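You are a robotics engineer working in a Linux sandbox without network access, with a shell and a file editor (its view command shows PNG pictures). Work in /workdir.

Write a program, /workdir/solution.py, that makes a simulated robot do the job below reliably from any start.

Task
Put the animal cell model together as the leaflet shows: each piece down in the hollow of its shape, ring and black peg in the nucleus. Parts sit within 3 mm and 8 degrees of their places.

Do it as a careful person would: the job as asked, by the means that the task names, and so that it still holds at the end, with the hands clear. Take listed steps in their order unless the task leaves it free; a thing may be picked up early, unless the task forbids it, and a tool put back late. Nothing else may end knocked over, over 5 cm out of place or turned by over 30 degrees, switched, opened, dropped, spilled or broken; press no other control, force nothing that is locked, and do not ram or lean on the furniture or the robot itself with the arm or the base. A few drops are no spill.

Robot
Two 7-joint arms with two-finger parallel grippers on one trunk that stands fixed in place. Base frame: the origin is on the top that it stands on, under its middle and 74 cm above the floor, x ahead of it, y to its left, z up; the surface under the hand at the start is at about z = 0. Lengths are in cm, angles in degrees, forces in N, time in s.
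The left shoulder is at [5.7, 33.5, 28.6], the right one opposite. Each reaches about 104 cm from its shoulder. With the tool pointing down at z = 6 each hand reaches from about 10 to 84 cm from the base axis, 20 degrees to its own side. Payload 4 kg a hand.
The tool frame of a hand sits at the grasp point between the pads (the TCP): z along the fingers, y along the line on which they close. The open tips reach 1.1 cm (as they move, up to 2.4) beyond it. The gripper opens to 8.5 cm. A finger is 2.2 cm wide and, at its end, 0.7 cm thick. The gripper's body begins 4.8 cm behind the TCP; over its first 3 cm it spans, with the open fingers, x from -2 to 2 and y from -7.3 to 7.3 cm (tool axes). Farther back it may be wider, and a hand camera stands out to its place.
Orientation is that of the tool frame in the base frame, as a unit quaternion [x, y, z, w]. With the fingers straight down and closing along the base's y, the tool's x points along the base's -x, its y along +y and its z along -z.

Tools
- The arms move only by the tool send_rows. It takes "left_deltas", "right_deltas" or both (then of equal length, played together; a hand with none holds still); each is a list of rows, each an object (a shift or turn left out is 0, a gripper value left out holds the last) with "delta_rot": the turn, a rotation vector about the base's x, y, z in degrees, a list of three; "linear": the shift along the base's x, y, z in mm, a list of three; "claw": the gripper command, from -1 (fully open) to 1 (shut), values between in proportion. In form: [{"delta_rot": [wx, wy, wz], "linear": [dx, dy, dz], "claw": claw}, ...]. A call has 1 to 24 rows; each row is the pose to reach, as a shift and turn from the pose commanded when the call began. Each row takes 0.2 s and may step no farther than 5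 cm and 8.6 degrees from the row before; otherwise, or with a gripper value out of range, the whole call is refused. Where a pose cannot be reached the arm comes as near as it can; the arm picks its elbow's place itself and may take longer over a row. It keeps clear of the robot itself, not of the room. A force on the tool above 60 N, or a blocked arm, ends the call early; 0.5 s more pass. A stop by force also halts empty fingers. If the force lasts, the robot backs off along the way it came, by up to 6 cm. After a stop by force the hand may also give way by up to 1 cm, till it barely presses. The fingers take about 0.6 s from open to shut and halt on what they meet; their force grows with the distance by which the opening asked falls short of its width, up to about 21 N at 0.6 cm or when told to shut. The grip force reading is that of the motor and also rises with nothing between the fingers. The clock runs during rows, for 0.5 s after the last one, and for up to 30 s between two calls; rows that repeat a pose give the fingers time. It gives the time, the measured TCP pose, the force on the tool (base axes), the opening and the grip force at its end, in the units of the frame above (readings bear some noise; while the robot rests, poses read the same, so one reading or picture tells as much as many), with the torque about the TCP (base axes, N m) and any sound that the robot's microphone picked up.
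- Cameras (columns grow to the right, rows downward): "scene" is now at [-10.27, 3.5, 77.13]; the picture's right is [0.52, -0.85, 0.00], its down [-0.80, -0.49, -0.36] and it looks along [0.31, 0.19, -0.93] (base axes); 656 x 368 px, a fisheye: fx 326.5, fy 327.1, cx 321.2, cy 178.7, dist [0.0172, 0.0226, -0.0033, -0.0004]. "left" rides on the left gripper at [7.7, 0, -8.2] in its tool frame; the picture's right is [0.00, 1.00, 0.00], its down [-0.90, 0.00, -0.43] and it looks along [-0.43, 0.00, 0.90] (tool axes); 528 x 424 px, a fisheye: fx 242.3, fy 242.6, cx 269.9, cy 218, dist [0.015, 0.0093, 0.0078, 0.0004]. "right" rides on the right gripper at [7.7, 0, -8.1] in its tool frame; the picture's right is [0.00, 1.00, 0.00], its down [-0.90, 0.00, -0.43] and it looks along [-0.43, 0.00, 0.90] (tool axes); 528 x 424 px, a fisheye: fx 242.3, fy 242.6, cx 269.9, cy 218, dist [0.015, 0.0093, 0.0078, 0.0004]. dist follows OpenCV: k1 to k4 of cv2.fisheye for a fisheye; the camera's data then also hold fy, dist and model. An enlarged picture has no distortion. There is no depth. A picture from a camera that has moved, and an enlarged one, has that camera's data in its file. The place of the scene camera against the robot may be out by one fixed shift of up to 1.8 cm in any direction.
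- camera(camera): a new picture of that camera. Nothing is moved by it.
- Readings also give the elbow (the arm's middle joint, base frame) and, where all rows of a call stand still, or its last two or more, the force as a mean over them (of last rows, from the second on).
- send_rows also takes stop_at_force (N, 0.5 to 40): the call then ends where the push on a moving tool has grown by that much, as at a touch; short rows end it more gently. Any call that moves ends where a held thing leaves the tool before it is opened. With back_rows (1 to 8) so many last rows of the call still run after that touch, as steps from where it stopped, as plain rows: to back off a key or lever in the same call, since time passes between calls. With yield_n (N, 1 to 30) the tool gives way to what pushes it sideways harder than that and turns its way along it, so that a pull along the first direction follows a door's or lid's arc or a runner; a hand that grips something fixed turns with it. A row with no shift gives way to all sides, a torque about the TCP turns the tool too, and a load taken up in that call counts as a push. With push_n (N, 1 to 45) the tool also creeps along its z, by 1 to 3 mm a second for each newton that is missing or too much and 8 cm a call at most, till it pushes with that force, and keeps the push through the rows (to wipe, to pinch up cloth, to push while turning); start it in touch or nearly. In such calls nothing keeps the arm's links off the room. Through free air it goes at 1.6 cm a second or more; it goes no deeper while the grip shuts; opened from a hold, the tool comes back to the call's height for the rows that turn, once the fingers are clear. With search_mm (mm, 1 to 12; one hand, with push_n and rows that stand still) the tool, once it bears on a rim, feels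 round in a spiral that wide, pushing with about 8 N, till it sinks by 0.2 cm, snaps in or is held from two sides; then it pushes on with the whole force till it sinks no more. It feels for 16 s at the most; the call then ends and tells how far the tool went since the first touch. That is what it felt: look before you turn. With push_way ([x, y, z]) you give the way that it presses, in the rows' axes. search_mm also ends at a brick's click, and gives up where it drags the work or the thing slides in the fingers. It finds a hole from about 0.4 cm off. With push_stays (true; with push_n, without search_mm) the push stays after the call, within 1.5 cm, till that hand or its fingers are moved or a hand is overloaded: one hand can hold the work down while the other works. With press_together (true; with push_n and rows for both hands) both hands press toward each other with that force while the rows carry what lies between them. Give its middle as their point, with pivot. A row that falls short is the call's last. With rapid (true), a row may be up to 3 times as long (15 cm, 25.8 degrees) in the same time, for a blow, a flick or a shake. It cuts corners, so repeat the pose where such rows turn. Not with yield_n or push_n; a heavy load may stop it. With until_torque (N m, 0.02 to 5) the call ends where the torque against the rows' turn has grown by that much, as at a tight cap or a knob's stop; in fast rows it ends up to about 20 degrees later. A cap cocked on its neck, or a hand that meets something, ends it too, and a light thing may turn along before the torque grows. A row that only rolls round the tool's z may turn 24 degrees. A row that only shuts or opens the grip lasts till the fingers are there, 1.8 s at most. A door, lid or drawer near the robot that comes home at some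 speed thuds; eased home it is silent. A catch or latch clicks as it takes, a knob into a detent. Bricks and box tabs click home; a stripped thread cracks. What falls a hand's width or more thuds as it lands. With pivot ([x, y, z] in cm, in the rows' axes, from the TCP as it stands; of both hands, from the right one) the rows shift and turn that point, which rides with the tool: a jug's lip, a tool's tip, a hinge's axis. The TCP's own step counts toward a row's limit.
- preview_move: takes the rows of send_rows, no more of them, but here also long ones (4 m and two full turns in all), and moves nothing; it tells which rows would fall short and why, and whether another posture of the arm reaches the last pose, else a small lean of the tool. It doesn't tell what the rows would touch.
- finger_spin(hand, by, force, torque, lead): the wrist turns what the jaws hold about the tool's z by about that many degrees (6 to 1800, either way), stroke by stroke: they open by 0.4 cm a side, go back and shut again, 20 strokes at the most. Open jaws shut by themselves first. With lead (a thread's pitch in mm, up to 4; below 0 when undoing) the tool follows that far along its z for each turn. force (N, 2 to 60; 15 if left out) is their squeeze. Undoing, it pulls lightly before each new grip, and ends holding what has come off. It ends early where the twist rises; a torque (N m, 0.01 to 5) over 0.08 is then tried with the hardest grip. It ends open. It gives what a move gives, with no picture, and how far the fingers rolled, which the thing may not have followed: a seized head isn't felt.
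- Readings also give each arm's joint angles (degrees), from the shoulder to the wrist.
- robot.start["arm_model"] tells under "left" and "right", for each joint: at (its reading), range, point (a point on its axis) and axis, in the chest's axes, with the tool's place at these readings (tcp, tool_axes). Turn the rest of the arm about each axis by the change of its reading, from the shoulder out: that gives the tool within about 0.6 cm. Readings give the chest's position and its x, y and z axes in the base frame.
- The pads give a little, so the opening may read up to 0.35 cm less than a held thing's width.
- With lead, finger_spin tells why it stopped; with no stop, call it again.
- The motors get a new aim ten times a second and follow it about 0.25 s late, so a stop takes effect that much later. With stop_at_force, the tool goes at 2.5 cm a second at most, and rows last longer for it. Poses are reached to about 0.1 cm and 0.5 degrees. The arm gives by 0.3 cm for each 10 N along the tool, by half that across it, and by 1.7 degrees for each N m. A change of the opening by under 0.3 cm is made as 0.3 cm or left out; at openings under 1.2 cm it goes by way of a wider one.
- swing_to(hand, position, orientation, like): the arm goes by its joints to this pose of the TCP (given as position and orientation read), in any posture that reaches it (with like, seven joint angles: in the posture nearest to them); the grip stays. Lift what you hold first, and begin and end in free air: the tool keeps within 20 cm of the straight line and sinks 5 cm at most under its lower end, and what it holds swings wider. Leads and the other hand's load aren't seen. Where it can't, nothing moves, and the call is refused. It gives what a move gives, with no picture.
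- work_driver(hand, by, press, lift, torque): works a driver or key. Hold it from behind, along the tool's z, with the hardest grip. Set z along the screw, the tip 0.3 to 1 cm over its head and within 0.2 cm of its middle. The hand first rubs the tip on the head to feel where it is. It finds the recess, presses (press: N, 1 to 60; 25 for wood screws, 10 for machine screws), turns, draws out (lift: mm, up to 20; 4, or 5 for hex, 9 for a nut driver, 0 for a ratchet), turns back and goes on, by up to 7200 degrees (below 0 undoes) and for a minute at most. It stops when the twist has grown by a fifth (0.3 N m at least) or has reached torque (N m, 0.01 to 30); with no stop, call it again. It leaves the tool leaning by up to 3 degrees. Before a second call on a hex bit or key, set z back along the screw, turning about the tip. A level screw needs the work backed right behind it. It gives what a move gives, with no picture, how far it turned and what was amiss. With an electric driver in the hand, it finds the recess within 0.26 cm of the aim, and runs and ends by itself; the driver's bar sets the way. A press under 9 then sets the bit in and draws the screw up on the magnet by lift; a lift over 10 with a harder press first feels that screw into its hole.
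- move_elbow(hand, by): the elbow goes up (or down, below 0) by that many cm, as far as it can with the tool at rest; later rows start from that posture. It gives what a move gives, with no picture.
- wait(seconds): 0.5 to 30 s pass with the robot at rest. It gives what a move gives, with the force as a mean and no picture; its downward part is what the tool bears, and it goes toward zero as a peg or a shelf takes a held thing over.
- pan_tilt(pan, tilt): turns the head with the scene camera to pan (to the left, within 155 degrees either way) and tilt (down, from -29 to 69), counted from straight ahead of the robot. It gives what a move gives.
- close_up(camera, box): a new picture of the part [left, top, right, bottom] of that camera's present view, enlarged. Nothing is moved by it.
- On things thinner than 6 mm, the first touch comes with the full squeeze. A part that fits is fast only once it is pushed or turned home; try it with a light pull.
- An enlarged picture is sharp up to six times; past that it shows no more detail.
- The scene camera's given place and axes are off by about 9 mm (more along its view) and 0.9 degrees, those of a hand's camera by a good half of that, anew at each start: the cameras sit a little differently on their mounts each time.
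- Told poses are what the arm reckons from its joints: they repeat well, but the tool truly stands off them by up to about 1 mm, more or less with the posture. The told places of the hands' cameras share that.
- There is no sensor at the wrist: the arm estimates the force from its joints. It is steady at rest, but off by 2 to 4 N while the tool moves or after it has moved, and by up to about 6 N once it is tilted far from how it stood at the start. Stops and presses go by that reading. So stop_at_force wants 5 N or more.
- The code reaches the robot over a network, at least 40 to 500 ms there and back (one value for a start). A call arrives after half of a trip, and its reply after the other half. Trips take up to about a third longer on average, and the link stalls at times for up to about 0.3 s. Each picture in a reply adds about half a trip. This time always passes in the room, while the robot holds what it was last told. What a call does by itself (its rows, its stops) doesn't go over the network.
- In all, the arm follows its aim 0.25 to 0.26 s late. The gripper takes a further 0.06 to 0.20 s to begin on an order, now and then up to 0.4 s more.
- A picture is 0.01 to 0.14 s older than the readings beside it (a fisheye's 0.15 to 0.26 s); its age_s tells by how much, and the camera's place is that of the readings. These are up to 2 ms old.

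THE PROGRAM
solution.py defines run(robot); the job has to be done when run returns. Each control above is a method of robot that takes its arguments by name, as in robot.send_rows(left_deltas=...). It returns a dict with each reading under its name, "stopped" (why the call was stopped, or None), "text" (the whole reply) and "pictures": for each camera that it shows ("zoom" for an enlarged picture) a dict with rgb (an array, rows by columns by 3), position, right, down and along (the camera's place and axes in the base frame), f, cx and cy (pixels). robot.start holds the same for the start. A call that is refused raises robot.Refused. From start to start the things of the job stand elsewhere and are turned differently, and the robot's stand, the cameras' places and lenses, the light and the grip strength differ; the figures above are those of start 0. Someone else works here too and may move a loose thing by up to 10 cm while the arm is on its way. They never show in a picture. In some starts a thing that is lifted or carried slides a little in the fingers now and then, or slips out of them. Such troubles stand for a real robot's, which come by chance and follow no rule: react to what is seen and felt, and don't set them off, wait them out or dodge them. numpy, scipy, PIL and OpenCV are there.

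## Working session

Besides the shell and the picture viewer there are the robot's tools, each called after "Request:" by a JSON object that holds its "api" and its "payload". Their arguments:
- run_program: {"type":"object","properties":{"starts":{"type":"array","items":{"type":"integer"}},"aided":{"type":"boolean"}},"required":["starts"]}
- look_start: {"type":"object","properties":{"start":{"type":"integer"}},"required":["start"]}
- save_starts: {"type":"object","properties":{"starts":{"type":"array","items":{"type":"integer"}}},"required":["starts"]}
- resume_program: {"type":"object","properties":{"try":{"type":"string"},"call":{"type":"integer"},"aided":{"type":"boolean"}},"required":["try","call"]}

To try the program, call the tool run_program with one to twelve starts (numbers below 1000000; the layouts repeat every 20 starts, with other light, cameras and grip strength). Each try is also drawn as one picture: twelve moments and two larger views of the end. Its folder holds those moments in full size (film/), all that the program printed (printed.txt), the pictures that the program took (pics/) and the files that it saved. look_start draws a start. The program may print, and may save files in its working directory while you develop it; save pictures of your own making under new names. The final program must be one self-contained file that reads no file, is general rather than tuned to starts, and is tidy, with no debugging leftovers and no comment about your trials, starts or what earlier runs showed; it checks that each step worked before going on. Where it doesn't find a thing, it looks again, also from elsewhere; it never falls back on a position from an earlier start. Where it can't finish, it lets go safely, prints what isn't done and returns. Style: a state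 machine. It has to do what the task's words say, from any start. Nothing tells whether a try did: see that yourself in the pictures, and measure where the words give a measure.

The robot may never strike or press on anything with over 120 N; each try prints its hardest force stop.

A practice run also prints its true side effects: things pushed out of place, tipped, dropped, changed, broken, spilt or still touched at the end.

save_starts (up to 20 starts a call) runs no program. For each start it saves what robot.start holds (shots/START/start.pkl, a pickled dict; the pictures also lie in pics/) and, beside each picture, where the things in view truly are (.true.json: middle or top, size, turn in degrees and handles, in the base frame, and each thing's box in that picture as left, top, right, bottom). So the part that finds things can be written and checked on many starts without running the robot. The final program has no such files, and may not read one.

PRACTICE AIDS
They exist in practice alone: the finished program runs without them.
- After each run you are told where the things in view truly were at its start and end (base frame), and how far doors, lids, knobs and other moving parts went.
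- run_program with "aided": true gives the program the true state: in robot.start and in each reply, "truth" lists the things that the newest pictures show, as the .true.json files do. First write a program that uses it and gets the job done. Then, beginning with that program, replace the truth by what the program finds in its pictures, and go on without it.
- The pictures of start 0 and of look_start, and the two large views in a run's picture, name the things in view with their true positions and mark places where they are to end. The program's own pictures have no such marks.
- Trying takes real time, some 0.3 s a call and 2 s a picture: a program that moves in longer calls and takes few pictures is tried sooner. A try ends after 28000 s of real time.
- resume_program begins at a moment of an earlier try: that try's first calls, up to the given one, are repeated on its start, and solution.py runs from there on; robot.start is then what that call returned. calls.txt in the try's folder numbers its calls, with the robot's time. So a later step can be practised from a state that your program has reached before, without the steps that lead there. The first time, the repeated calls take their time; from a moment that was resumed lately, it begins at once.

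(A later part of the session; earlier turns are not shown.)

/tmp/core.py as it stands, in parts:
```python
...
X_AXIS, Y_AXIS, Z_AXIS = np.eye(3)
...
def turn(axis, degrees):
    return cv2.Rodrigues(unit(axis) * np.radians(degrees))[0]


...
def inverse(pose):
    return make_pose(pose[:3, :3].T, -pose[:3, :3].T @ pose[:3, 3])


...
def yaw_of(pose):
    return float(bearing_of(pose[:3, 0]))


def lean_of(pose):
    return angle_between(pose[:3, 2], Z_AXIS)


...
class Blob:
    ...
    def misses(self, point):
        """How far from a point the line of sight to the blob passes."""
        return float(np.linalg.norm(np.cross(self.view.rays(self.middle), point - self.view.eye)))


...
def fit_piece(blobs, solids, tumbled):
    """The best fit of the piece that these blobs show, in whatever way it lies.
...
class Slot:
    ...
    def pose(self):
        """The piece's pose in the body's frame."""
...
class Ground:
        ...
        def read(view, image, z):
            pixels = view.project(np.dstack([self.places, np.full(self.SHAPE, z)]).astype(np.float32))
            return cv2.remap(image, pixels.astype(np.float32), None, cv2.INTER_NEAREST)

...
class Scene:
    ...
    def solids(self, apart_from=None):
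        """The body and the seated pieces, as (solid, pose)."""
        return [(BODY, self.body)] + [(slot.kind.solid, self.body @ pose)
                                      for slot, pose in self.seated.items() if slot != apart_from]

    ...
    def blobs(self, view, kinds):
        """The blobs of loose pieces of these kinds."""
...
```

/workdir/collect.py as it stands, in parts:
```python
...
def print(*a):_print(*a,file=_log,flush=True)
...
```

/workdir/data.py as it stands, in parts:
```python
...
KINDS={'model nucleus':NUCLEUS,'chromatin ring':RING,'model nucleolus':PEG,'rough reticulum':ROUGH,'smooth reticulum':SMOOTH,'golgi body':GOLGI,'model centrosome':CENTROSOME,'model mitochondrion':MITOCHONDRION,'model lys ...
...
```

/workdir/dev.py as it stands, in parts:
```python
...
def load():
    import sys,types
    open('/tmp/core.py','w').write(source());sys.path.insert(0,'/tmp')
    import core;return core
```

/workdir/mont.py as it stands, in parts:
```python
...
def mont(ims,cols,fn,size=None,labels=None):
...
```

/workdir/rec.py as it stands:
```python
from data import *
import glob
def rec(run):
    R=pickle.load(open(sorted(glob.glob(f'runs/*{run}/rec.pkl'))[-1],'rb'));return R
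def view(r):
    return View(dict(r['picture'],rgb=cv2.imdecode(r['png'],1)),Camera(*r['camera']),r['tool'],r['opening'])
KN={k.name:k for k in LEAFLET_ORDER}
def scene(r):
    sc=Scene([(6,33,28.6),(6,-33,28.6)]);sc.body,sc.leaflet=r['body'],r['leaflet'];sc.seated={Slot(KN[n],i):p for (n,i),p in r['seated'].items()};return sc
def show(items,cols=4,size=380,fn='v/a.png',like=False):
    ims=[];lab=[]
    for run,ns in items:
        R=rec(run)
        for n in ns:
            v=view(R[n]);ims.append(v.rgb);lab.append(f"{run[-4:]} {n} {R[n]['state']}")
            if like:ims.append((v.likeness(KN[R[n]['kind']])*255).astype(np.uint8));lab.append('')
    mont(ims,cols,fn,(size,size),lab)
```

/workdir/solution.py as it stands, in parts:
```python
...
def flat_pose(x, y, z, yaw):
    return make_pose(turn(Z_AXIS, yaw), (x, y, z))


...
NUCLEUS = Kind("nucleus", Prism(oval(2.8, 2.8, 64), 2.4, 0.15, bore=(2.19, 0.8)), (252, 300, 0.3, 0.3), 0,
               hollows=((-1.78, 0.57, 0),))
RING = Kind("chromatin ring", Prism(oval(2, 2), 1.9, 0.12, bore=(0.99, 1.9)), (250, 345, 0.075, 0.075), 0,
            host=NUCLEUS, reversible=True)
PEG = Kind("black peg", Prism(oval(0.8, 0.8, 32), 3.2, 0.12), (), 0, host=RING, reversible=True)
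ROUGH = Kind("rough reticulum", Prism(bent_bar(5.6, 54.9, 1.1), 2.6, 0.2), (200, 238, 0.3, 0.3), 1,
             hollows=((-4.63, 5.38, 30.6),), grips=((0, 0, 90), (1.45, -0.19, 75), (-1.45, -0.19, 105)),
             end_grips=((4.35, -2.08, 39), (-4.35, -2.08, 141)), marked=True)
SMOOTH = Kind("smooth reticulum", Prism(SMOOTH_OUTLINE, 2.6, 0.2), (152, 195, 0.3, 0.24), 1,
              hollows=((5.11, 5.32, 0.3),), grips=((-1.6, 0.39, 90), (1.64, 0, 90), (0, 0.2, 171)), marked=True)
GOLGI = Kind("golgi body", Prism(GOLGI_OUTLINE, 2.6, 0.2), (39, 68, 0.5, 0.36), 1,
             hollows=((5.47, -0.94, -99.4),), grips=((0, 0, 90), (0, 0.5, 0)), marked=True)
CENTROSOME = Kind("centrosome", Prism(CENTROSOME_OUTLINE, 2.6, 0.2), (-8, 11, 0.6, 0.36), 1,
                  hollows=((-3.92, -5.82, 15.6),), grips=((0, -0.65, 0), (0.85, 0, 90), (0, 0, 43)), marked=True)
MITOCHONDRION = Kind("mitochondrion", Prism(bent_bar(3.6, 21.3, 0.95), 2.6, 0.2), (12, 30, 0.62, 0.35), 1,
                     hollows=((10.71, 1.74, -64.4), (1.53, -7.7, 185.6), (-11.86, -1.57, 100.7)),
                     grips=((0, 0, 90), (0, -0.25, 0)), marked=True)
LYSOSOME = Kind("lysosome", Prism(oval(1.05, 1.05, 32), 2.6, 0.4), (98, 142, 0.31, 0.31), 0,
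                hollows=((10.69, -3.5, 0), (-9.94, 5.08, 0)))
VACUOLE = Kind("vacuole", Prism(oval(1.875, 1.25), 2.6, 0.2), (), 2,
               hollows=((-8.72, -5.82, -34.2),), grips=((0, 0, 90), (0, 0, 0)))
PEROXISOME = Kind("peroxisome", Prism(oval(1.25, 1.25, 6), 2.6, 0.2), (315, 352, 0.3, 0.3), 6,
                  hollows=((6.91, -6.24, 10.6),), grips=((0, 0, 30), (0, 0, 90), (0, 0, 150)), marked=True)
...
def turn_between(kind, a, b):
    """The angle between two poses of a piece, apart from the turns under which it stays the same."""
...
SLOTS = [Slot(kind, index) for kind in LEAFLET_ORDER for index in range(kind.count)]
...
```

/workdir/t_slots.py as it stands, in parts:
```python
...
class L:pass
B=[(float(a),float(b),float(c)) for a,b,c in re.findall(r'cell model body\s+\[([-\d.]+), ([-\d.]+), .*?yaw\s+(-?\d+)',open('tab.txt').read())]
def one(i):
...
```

```bash
cd /workdir && cmp solution.py runs/017_start400/solution.py && echo same && cat > t27.py <<'E'
from rec import *
import glob
# order: nucleus rough smooth golgi mito x3 lyso x2 perox vacuole centrosome ring peg body
D={400:"27.4 6.1 0 30.3 3.0 -138 21.3 -0.4 172 20.0 6.2 92 36.7 10.1 -68 22.6 13.5 17 15.5 2.6 127 14.3 7.6 0 36.2 3.4 0 17.6 11.1 22 33.0 13.7 -23 28.3 12.8 -153 27.4 6.2 0 27.4 6.1 0 25.6 6.4 -168",
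403:"27.2 8.4 0 23.9 11.2 50 32.1 15.8 0 34.5 9.4 -80 38.4 13.7 -44 18.6 3.1 121 33.1 1.9 -156 18.0 9.9 0 40.3 8.8 0 37.6 5.0 -29 22.8 0.1 166 27.4 1.7 35 27.2 8.4 0 27.2 8.4 0 29.0 8.4 21",
404:"28.9 -4.0 0 29.9 -8.3 -166 20.5 -6.8 144 22.4 -0.3 63 16.9 -1.3 98 39.0 -4.8 -97 28.1 4.8 -12 18.2 3.7 0 35.4 -10.6 0 22.7 5.2 -67 37.5 0.1 -52 32.9 1.5 178 28.9 -3.9 0 28.8 -3.9 0 27.5 -2.8 163",
405:"33.4 -0.9 0 29.8 -3.2 122 28.1 6.2 72 34.9 6.4 -8 35.7 -10.8 -168 41.6 2.5 -84 32.2 11.4 26 37.3 11.6 0 29.2 -9.1 0 40.1 8.0 101 40.0 -7.7 57 39.9 -2.9 107 33.4 -1.0 0 33.5 -0.9 0 34.1 0.9 92",
408:"26.6 19.0 0 30.3 21.5 -55 32.3 12.2 -106 25.6 11.7 174 28.4 6.7 -152 24.0 28.8 14 18.7 15.4 99 30.7 27.3 0 23.2 6.4 0 20.4 10.0 -76 19.9 25.5 59 20.1 20.8 -71 26.6 18.9 0 26.5 18.9 0 26.1 17.2 -86",
410:"21.7 5.9 0 20.4 10.2 18 29.9 9.5 -32 28.4 2.9 -112 11.5 6.1 88 23.2 -2.6 173 34.0 4.4 -77 14.9 12.2 0 32.9 -0.8 0 28.7 -2.5 178 13.6 1.3 -47 18.2 0.2 3 21.8 5.9 0 21.8 6.0 0 23.3 5.0 -12",
412:"30.6 -1.3 0 34.4 0.9 -61 35.8 -8.6 -109 28.9 -8.5 169 28.7 8.7 9 22.5 -4.5 95 31.5 -13.6 -155 35.2 6.8 0 26.4 -13.6 0 23.6 -9.9 -20 24.3 5.6 -125 24.3 0.9 -75 30.6 -1.4 0 30.6 -1.4 0 30.0 -3.0 -90",
413:"31.2 -0.9 0 35.2 1.2 -63 36.3 -8.4 -112 29.5 -8.1 168 23.0 -3.7 93 31.8 -13.3 -157 29.6 9.1 9 36.1 7.0 0 26.7 -13.2 0 24.1 -9.2 38 25.2 6.3 49 25.0 1.6 -77 31.2 -0.9 0 31.2 -0.9 0 30.6 -2.6 -92",
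414:"35.6 8.7 0 39.4 10.9 -61 40.8 1.4 -109 34.1 1.5 169 27.4 5.5 95 33.6 18.7 9 36.5 -3.6 -155 40.1 16.8 0 31.5 -3.7 0 28.7 0.2 40 29.4 15.7 55 29.2 11.0 -74 35.6 8.7 0 35.7 8.7 0 35.0 7.0 -90",
415:"23.2 4.0 0 25.4 0.1 -151 15.9 -1.0 159 16.0 5.6 79 33.3 5.9 -81 10.9 3.1 115 20.2 12.3 4 31.2 -0.7 0 10.9 8.4 0 14.8 11.1 -111 30.3 10.2 -36 25.5 10.4 -166 23.2 4.1 0 23.2 4.1 0 21.5 4.7 179",
417:"34.4 12.9 0 38.1 15.2 -58 39.7 5.8 -108 32.9 5.7 172 35.6 0.7 -154 26.3 9.6 96 32.1 22.9 11 38.8 21.2 0 30.4 0.5 0 27.7 4.3 101 27.9 19.8 -124 27.9 15.1 -74 34.4 13.0 0 34.4 13.0 0 33.8 11.2 -89",
418:"20.6 13.4 0 18.1 17.1 34 27.5 19.1 -16 27.9 12.4 -97 24.4 5.5 -170 32.9 15.3 -62 10.8 10.9 104 33.2 10.0 0 12.3 17.5 0 29.6 7.2 14 14.1 6.7 149 18.9 7.0 19 20.7 13.4 0 20.7 13.4 0 22.4 12.9 4"}
K=[NUCLEUS,ROUGH,SMOOTH,GOLGI]+[MITOCHONDRION]*3+[LYSOSOME]*2+[PEROXISOME,VACUOLE,CENTROSOME,RING,PEG]
for s,t in D.items():
    a=np.array(t.split(),float).reshape(-1,3);B=flat_pose(*a[-1,:2],0,a[-1,2]);E=[];A=[];used=set()
    for k,(x,y,yaw) in zip(K,a):
        sl=min((q for q in SLOTS if q.kind is k),key=lambda q:np.linalg.norm((B@q.pose)[:2,3]-(x,y)));P=B@sl.pose;used.add(sl)
        E.append(np.linalg.norm(P[:2,3]-(x,y)));A.append(turn_between(k,flat_pose(x,y,0,yaw),P))
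    print(s,len(used),'max mm',round(10*max(E),1),K[int(np.argmax(E))].name,'max deg',round(max(A),1),K[int(np.argmax(A))].name)
ims=[];lab=[]
for s in D:
    f=sorted(glob.glob(f'runs/017_start{s}/pics/*_zoom.png'),key=lambda p:int(p.split('/')[-1].split('_')[0]))
    for g in f[-2:]:ims.append(cv2.imread(g)[...,::-1].copy());lab.append(str(s))
mont(ims,6,'v/a.png',(270,270),lab)
E
python3 t27.py
```

```text
same
400 14 max mm 13.1 rough reticulum max deg 20.3 smooth reticulum
403 14 max mm 12.8 rough reticulum max deg 21.3 smooth reticulum
404 14 max mm 11.0 rough reticulum max deg 19.3 smooth reticulum
405 14 max mm 11.6 rough reticulum max deg 20.3 smooth reticulum
408 14 max mm 10.9 rough reticulum max deg 20.3 smooth reticulum
410 14 max mm 11.5 rough reticulum max deg 20.3 smooth reticulum
412 14 max mm 12.2 rough reticulum max deg 19.3 smooth reticulum
413 14 max mm 11.4 rough reticulum max deg 20.3 smooth reticulum
414 14 max mm 12.2 rough reticulum max deg 19.3 smooth reticulum
415 14 max mm 10.7 rough reticulum max deg 20.3 smooth reticulum
417 14 max mm 12.3 rough reticulum max deg 19.3 smooth reticulum
418 14 max mm 10.9 rough reticulum max deg 20.3 smooth reticulum
```

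View /workdir/v/a.png

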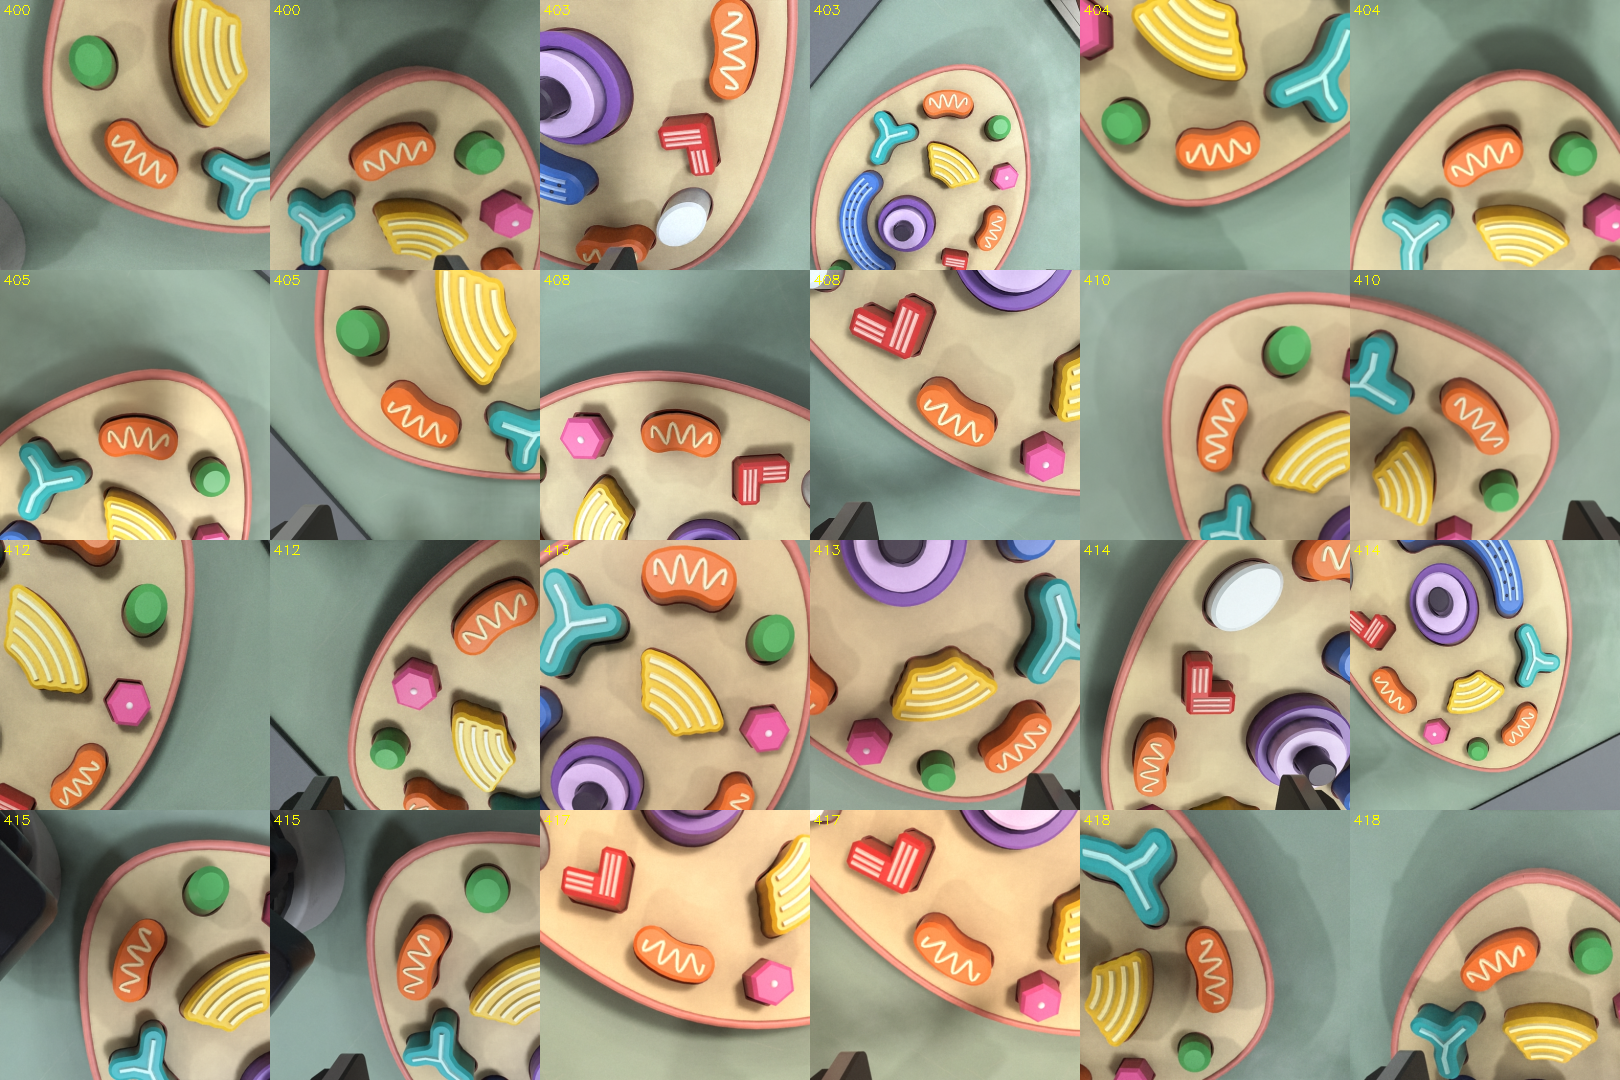

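```bash
cd /workdir && cat t22.py | head -30; python3 - <<'E'
from rec import *
R=rec('014_start221');print([r['truth'] for r in R if r['state']=='grasp'][0][:2])
E
```

```text
from rec import *
import sys
from multiprocessing import Pool
def cands(view,kind,pose,solids):
    tool=view.tool
    refine=partial(refine_piece,[view],kind,solids=solids,axes=tool[:3,:3])
    fit=refine(pose,reaches=(0.2,0.12,0.08,0.06),leeway=(0.1,0.1,0.1,1,4,1.5))
    tight=refine(pose,reaches=(0.2,0.12,0.08,0.06),leeway=(0.1,0.1,0.1,1,1.5,1.5))
    pads=tool@make_pose(position=(0,0,Gripper.reach(view.opening)-Gripper.PAD_HALF_WIDTH))
    starts=[shifted(pads@make_pose(turn(Y_AXIS,s))@inverse(pads)@pose,(0,0,-d)) for s in (0,-12,12,-26,26) for d in (-.4,0,.4,.9)]
    A=[refine(s,reaches=(0.3,0.2,0.12,0.08,0.06),leeway=(0.4,0.1,0.4,1,10,1.5)) for s in starts] if fit.quality<.8 else []
    up=way_out(tool);ax=np.c_[np.cross(tool[:3,1],up),tool[:3,1],up]
    B=[refine(s,reaches=(0.3,0.2,0.12,0.08,0.06),leeway=(0.15,0.1,0.4,1,4,1.5),axes=ax) for s in starts] if fit.quality<.8 else []
    return fit,tight,A,B
def work(folder):
    out=[]
    R=pickle.load(open(folder+'/rec.pkl','rb'));nominal=None
    for n,r in enumerate(R):
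        if r['state']=='grasp':nominal=None
        if r['state'] not in('align','set_down') or r['in_hand'] is None:continue
        kind=KN[r['kind']];pose=r['tool']@r['in_hand']
        if np.linalg.norm(r['point']-pose[:3,3])>1.2:continue
        first=nominal is None
        if first:nominal=r['in_hand']
        pose=r['tool']@nominal
        T=[t for t in r['truth'] if KINDS.get(t.get('name')) is kind and np.linalg.norm(t['centre']-pose[:3,3])<2.5]
        if not T:continue
        out.append(dict(id=(folder[-3:],n),kind=kind.name,first=first,pose=pose,tool=r['tool'],truth=T[0],fits=cands(view(r),kind,pose,scene(r).solids())))
    return out
if __name__=='__main__':
[{'name': 'model nucleus', 'centre': [36.0, 45.9, 1.8], 'size': [5.6, 5.6, 2.4], 'yaw': 4.0, 'tilt': 0, 'foot_top_z': [0.6, 3.0]}, {'name': 'rough reticulum', 'centre': [47.8, 49.2, 1.9], 'size': [11.4, 4.6, 2.6], 'yaw': -33.0, 'tilt': 0, 'foot_top_z': [0.6, 3.2]}]
```

```bash
cd /workdir && cat > t28.py <<'E'
from rec import *
import glob,io,contextlib
# offset between my piece frame and the reported middle/turn, from loose pieces in aided tries
off={}
for d in sorted(glob.glob('runs/014_*/rec.pkl')):
    R=pickle.load(open(d,'rb'))
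    for i,r in enumerate(R[2:],2):
        if r['state']!='grasp' or R[i-1]['state']!='inspect' or R[i-2]['state']!='inspect':continue
        k=KN[r['kind']]
        if k not in(ROUGH,SMOOTH,GOLGI,CENTROSOME,MITOCHONDRION,VACUOLE,PEROXISOME) or len(off.get(k,[]))>=7:continue
        T=[t for t in r['truth'] if KINDS.get(t.get('name')) is k and np.linalg.norm(t['centre']-r['point'])<2.5 and t['tilt']<2]
        if not T:continue
        sc=scene(r);vs=[view(R[i-2]),view(R[i-1])]
        bl=[sc.blobs(v,[k]) for v in vs]
        if not all(bl):continue
        f=fit_piece([min(b,key=lambda b:b.misses(r['point'])) for b in bl],sc.solids(),False)
        if f.quality<.7 or lean_of(f.pose)>3:continue
        L=inverse(flat_pose(*T[0]['centre'],T[0]['yaw']))@f.pose;p=360/k.symmetry
        off.setdefault(k,[]).append([*L[:2,3],(yaw_of(L)+p/2)%p-p/2])
M={k:np.median(v,0) for k,v in off.items()}
for k,v in off.items():print(k.name,len(v),M[k].round(2),np.std(v,0).round(2))
src=open('t27.py').read();exec(src[src.index('D={'):src.index('for s,t in D.items()')])
for s,t in D.items():
    a=np.array(t.split(),float).reshape(-1,3);B=flat_pose(*a[-1,:2],0,a[-1,2]);E=[];A=[]
    for k,(x,y,yaw) in zip(K,a):
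        o=M.get(k,(0,0,0));Q=flat_pose(x,y,0,yaw)@flat_pose(o[0],o[1],0,o[2])
        P=min((B@q.pose for q in SLOTS if q.kind is k),key=lambda P:np.linalg.norm(P[:2,3]-Q[:2,3]))
        E.append(np.linalg.norm(P[:2,3]-Q[:2,3]));A.append(turn_between(k,Q,P))
    print(s,'max mm',round(10*max(E),1),K[int(np.argmax(E))].name,'max deg',round(max(A),1),K[int(np.argmax(A))].name)
ims=[];lab=[]
for s in D:
    f=sorted(glob.glob(f'runs/017_start{s}/pics/*_zoom.png'),key=lambda p:int(p.split('/')[-1].split('_')[0]))
    fo=[(json.load(open(g[:-3]+'json')),g) for g in f[-40:]]
    g=[g for j,g in fo if j['position'][2]>38][-1]
    ims.append(cv2.imread(g)[...,::-1].copy());lab.append(str(s))
mont(ims,4,'v/a.png',(400,400),lab)
E
sed -i '2s/.*/import glob,json/' t28.py; python3 t28.py
```

```text
rough reticulum 7 [ 0.02  1.17 -0.09] [0.04 0.05 0.3 ]
smooth reticulum 7 [-0.18 -0.55 19.52] [0.05 0.04 0.32]
golgi body 7 [ 0.02  0.01 -0.19] [0.05 0.04 0.32]
centrosome 7 [-0.04  0.06  0.05] [0.06 0.02 0.23]
mitochondrion 7 [ 0.02  0.08 -0.06] [0.04 0.05 0.44]
vacuole 7 [ 0.   -0.01 -0.16] [0.05 0.06 0.32]
peroxisome 7 [ 0.01 -0.03  0.44] [0.03 0.06 0.46]
400 max mm 3.0 mitochondrion max deg 1.0 vacuole
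403 max mm 3.9 mitochondrion max deg 2.7 mitochondrion
404 max mm 2.4 black peg max deg 1.0 vacuole
405 max mm 3.9 mitochondrion max deg 1.7 mitochondrion
408 max mm 3.0 mitochondrion max deg 1.7 mitochondrion
410 max mm 3.1 lysosome max deg 1.0 vacuole
412 max mm 2.9 mitochondrion max deg 1.8 golgi body
413 max mm 2.0 mitochondrion max deg 5.0 vacuole
414 max mm 2.3 vacuole max deg 1.8 golgi body
415 max mm 2.1 lysosome max deg 1.0 vacuole
417 max mm 1.5 mitochondrion max deg 1.0 vacuole
418 max mm 4.0 mitochondrion max deg 1.8 golgi body
```

View /workdir/v/a.png

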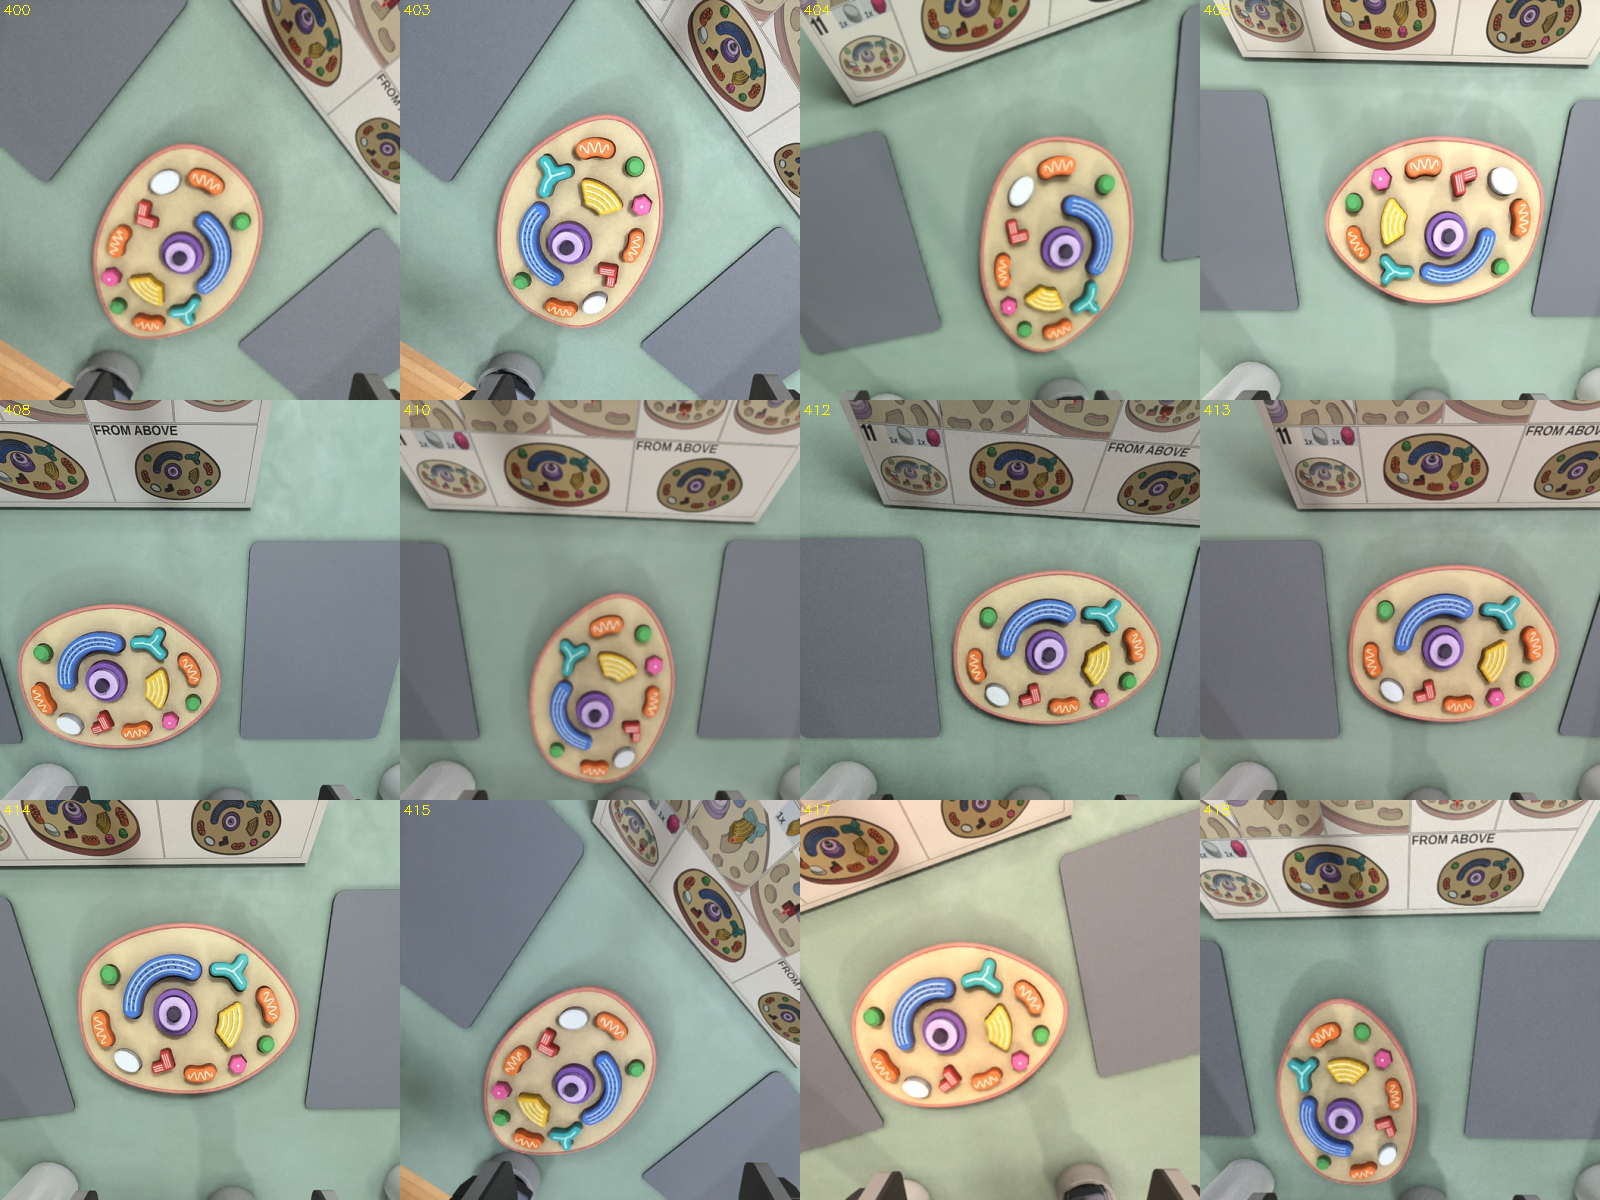

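```bash
cd /workdir && cat > t29.py <<'E'
from rec import *
import glob,json
M={ROUGH:(.02,1.17,-.09),SMOOTH:(-.18,-.55,19.52),GOLGI:(.02,.01,-.19),CENTROSOME:(-.04,.06,.05),MITOCHONDRION:(.02,.08,-.06)}
# the body: my fitted frame against the reported middle/turn, before anything is assembled
O=[]
for d in sorted(glob.glob('runs/014_*/rec.pkl')):
    R=pickle.load(open(d,'rb'));r=[r for r in R if r['state']=='survey'][-1]
    t=next(t for q in R for t in q['truth'] if t['name']=='cell model body')
    L=inverse(flat_pose(*t['centre'][:2],0,t['yaw']))@r['body'];O.append([*L[:2,3],yaw_of(L)])
print('body offset',np.mean(O,0).round(2),np.std(O,0).round(2))
src=open('t27.py').read();exec(src[src.index('D={'):src.index('for s,t in D.items()')])
allr={}
for s,t in D.items():
    a=np.array(t.split(),float).reshape(-1,3);B=flat_pose(*a[-1,:2],0,a[-1,2]);P=[];Q=[];S=[]
    for k,(x,y,yaw) in zip(K,a):
        o=M.get(k,(0,0,0));q=(inverse(B)@flat_pose(x,y,0,yaw)@flat_pose(o[0],o[1],0,o[2]))[:2,3]
        sl=min((z for z in SLOTS if z.kind is k),key=lambda z:np.linalg.norm(z.pose[:2,3]-q));P.append(sl.pose[:2,3]);Q.append(q);S.append(sl)
    P,Q=np.array(P),np.array(Q);e=Q-P
    f=least_squares(lambda x:(P@turn(Z_AXIS,x[2])[:2,:2].T+x[:2]-Q)[:12].ravel(),np.zeros(3)).x
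    res=Q-(P@turn(Z_AXIS,f[2])[:2,:2].T+f[:2])
    for sl,v in zip(S,e):allr.setdefault(sl,[]).append(v)
    print(s,'common shift mm',(10*f[:2]).round(1),'turn',f[2].round(2),'| left max mm',(10*np.linalg.norm(res,axis=1).max()).round(1))
for sl,v in allr.items():print(sl.kind.name[:8],sl.index,(10*np.mean(v,0)).round(1),end='; ')
j=json.load(open(glob.glob('shots/0/pics/*right*.true.json')[0]));print();print(str(j)[-700:])
E
python3 t29.py
```

```text
body offset [ 0.05  0.03 -0.53] [0.05 0.05 0.18]
400 common shift mm [0.7 0.5] turn -0.78 | left max mm 1.7
403 common shift mm [0.8 0.8] turn -1.21 | left max mm 1.5
404 common shift mm [0.8 0.9] turn -0.36 | left max mm 1.7
405 common shift mm [-0.1  0.8] turn -1.03 | left max mm 1.3
408 common shift mm [-0.1  0.8] turn -0.94 | left max mm 2.0
410 common shift mm [0.2 0.5] turn -0.86 | left max mm 1.4
412 common shift mm [0.7 0.2] turn -0.91 | left max mm 1.5
413 common shift mm [0.4 0.5] turn -0.66 | left max mm 1.4
414 common shift mm [0.4 0.3] turn -0.71 | left max mm 1.5
415 common shift mm [0.2 0.9] turn -0.5 | left max mm 1.1
417 common shift mm [0.  0.2] turn -0.47 | left max mm 1.2
418 common shift mm [0.2 1. ] turn -0.91 | left max mm 1.2
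nucleus 0 [0.6 0.7]; rough re 0 [1.4 0.9]; smooth r 0 [0.7 0.4]; golgi bo 0 [ 0.3 -0.3]; mitochon 2 [0.8 2.4]; mitochon 1 [-0.9  0.9]; mitochon 0 [-0.2 -1.2]; lysosome 0 [-0.3 -0.8]; lysosome 1 [1.5 1.4]; peroxiso 0 [-0.8 -0.2]; vacuole 0 [0.  1.8]; centroso 0 [-0.9  1.4]; chromati 0 [0.8 0.4]; black pe 0 [0.9 0.5]; 
t_top_z': [0.0, 2.6], 'box': [102, 146, 127, 176]}, {'name': 'chromatin ring', 'centre': [19.7, 27.1, 1.4], 'size': [4.0, 4.0, 1.9], 'yaw': 145.0, 'tilt': 14, 'foot_top_z': [-0.2, 3.0], 'box': [503, 25, 536, 69]}, {'name': 'model nucleolus', 'centre': [48.3, 31.9, 2.2], 'size': [1.6, 1.6, 3.2], 'yaw': 0.0, 'tilt': 0, 'foot_top_z': [0.6, 3.8], 'box': [502, 201, 518, 215]}, {'name': 'cell model body', 'centre': [25.6, 6.4, 1.7], 'size': [30.0, 21.6, 3.3], 'yaw': -168.0, 'tilt': 0, 'foot_top_z': [0.0, 3.3], 'box': [326, -68, 524, 170]}, {'name': 'parts board', 'centre': [35.0, -23.5, 0.3], 'size': [24.0, 29.0, 0.6], 'yaw': -90.0, 'tilt': 0, 'foot_top_z': [0.0, 0.6], 'box': [88, -5, 306, 208]}]}
```

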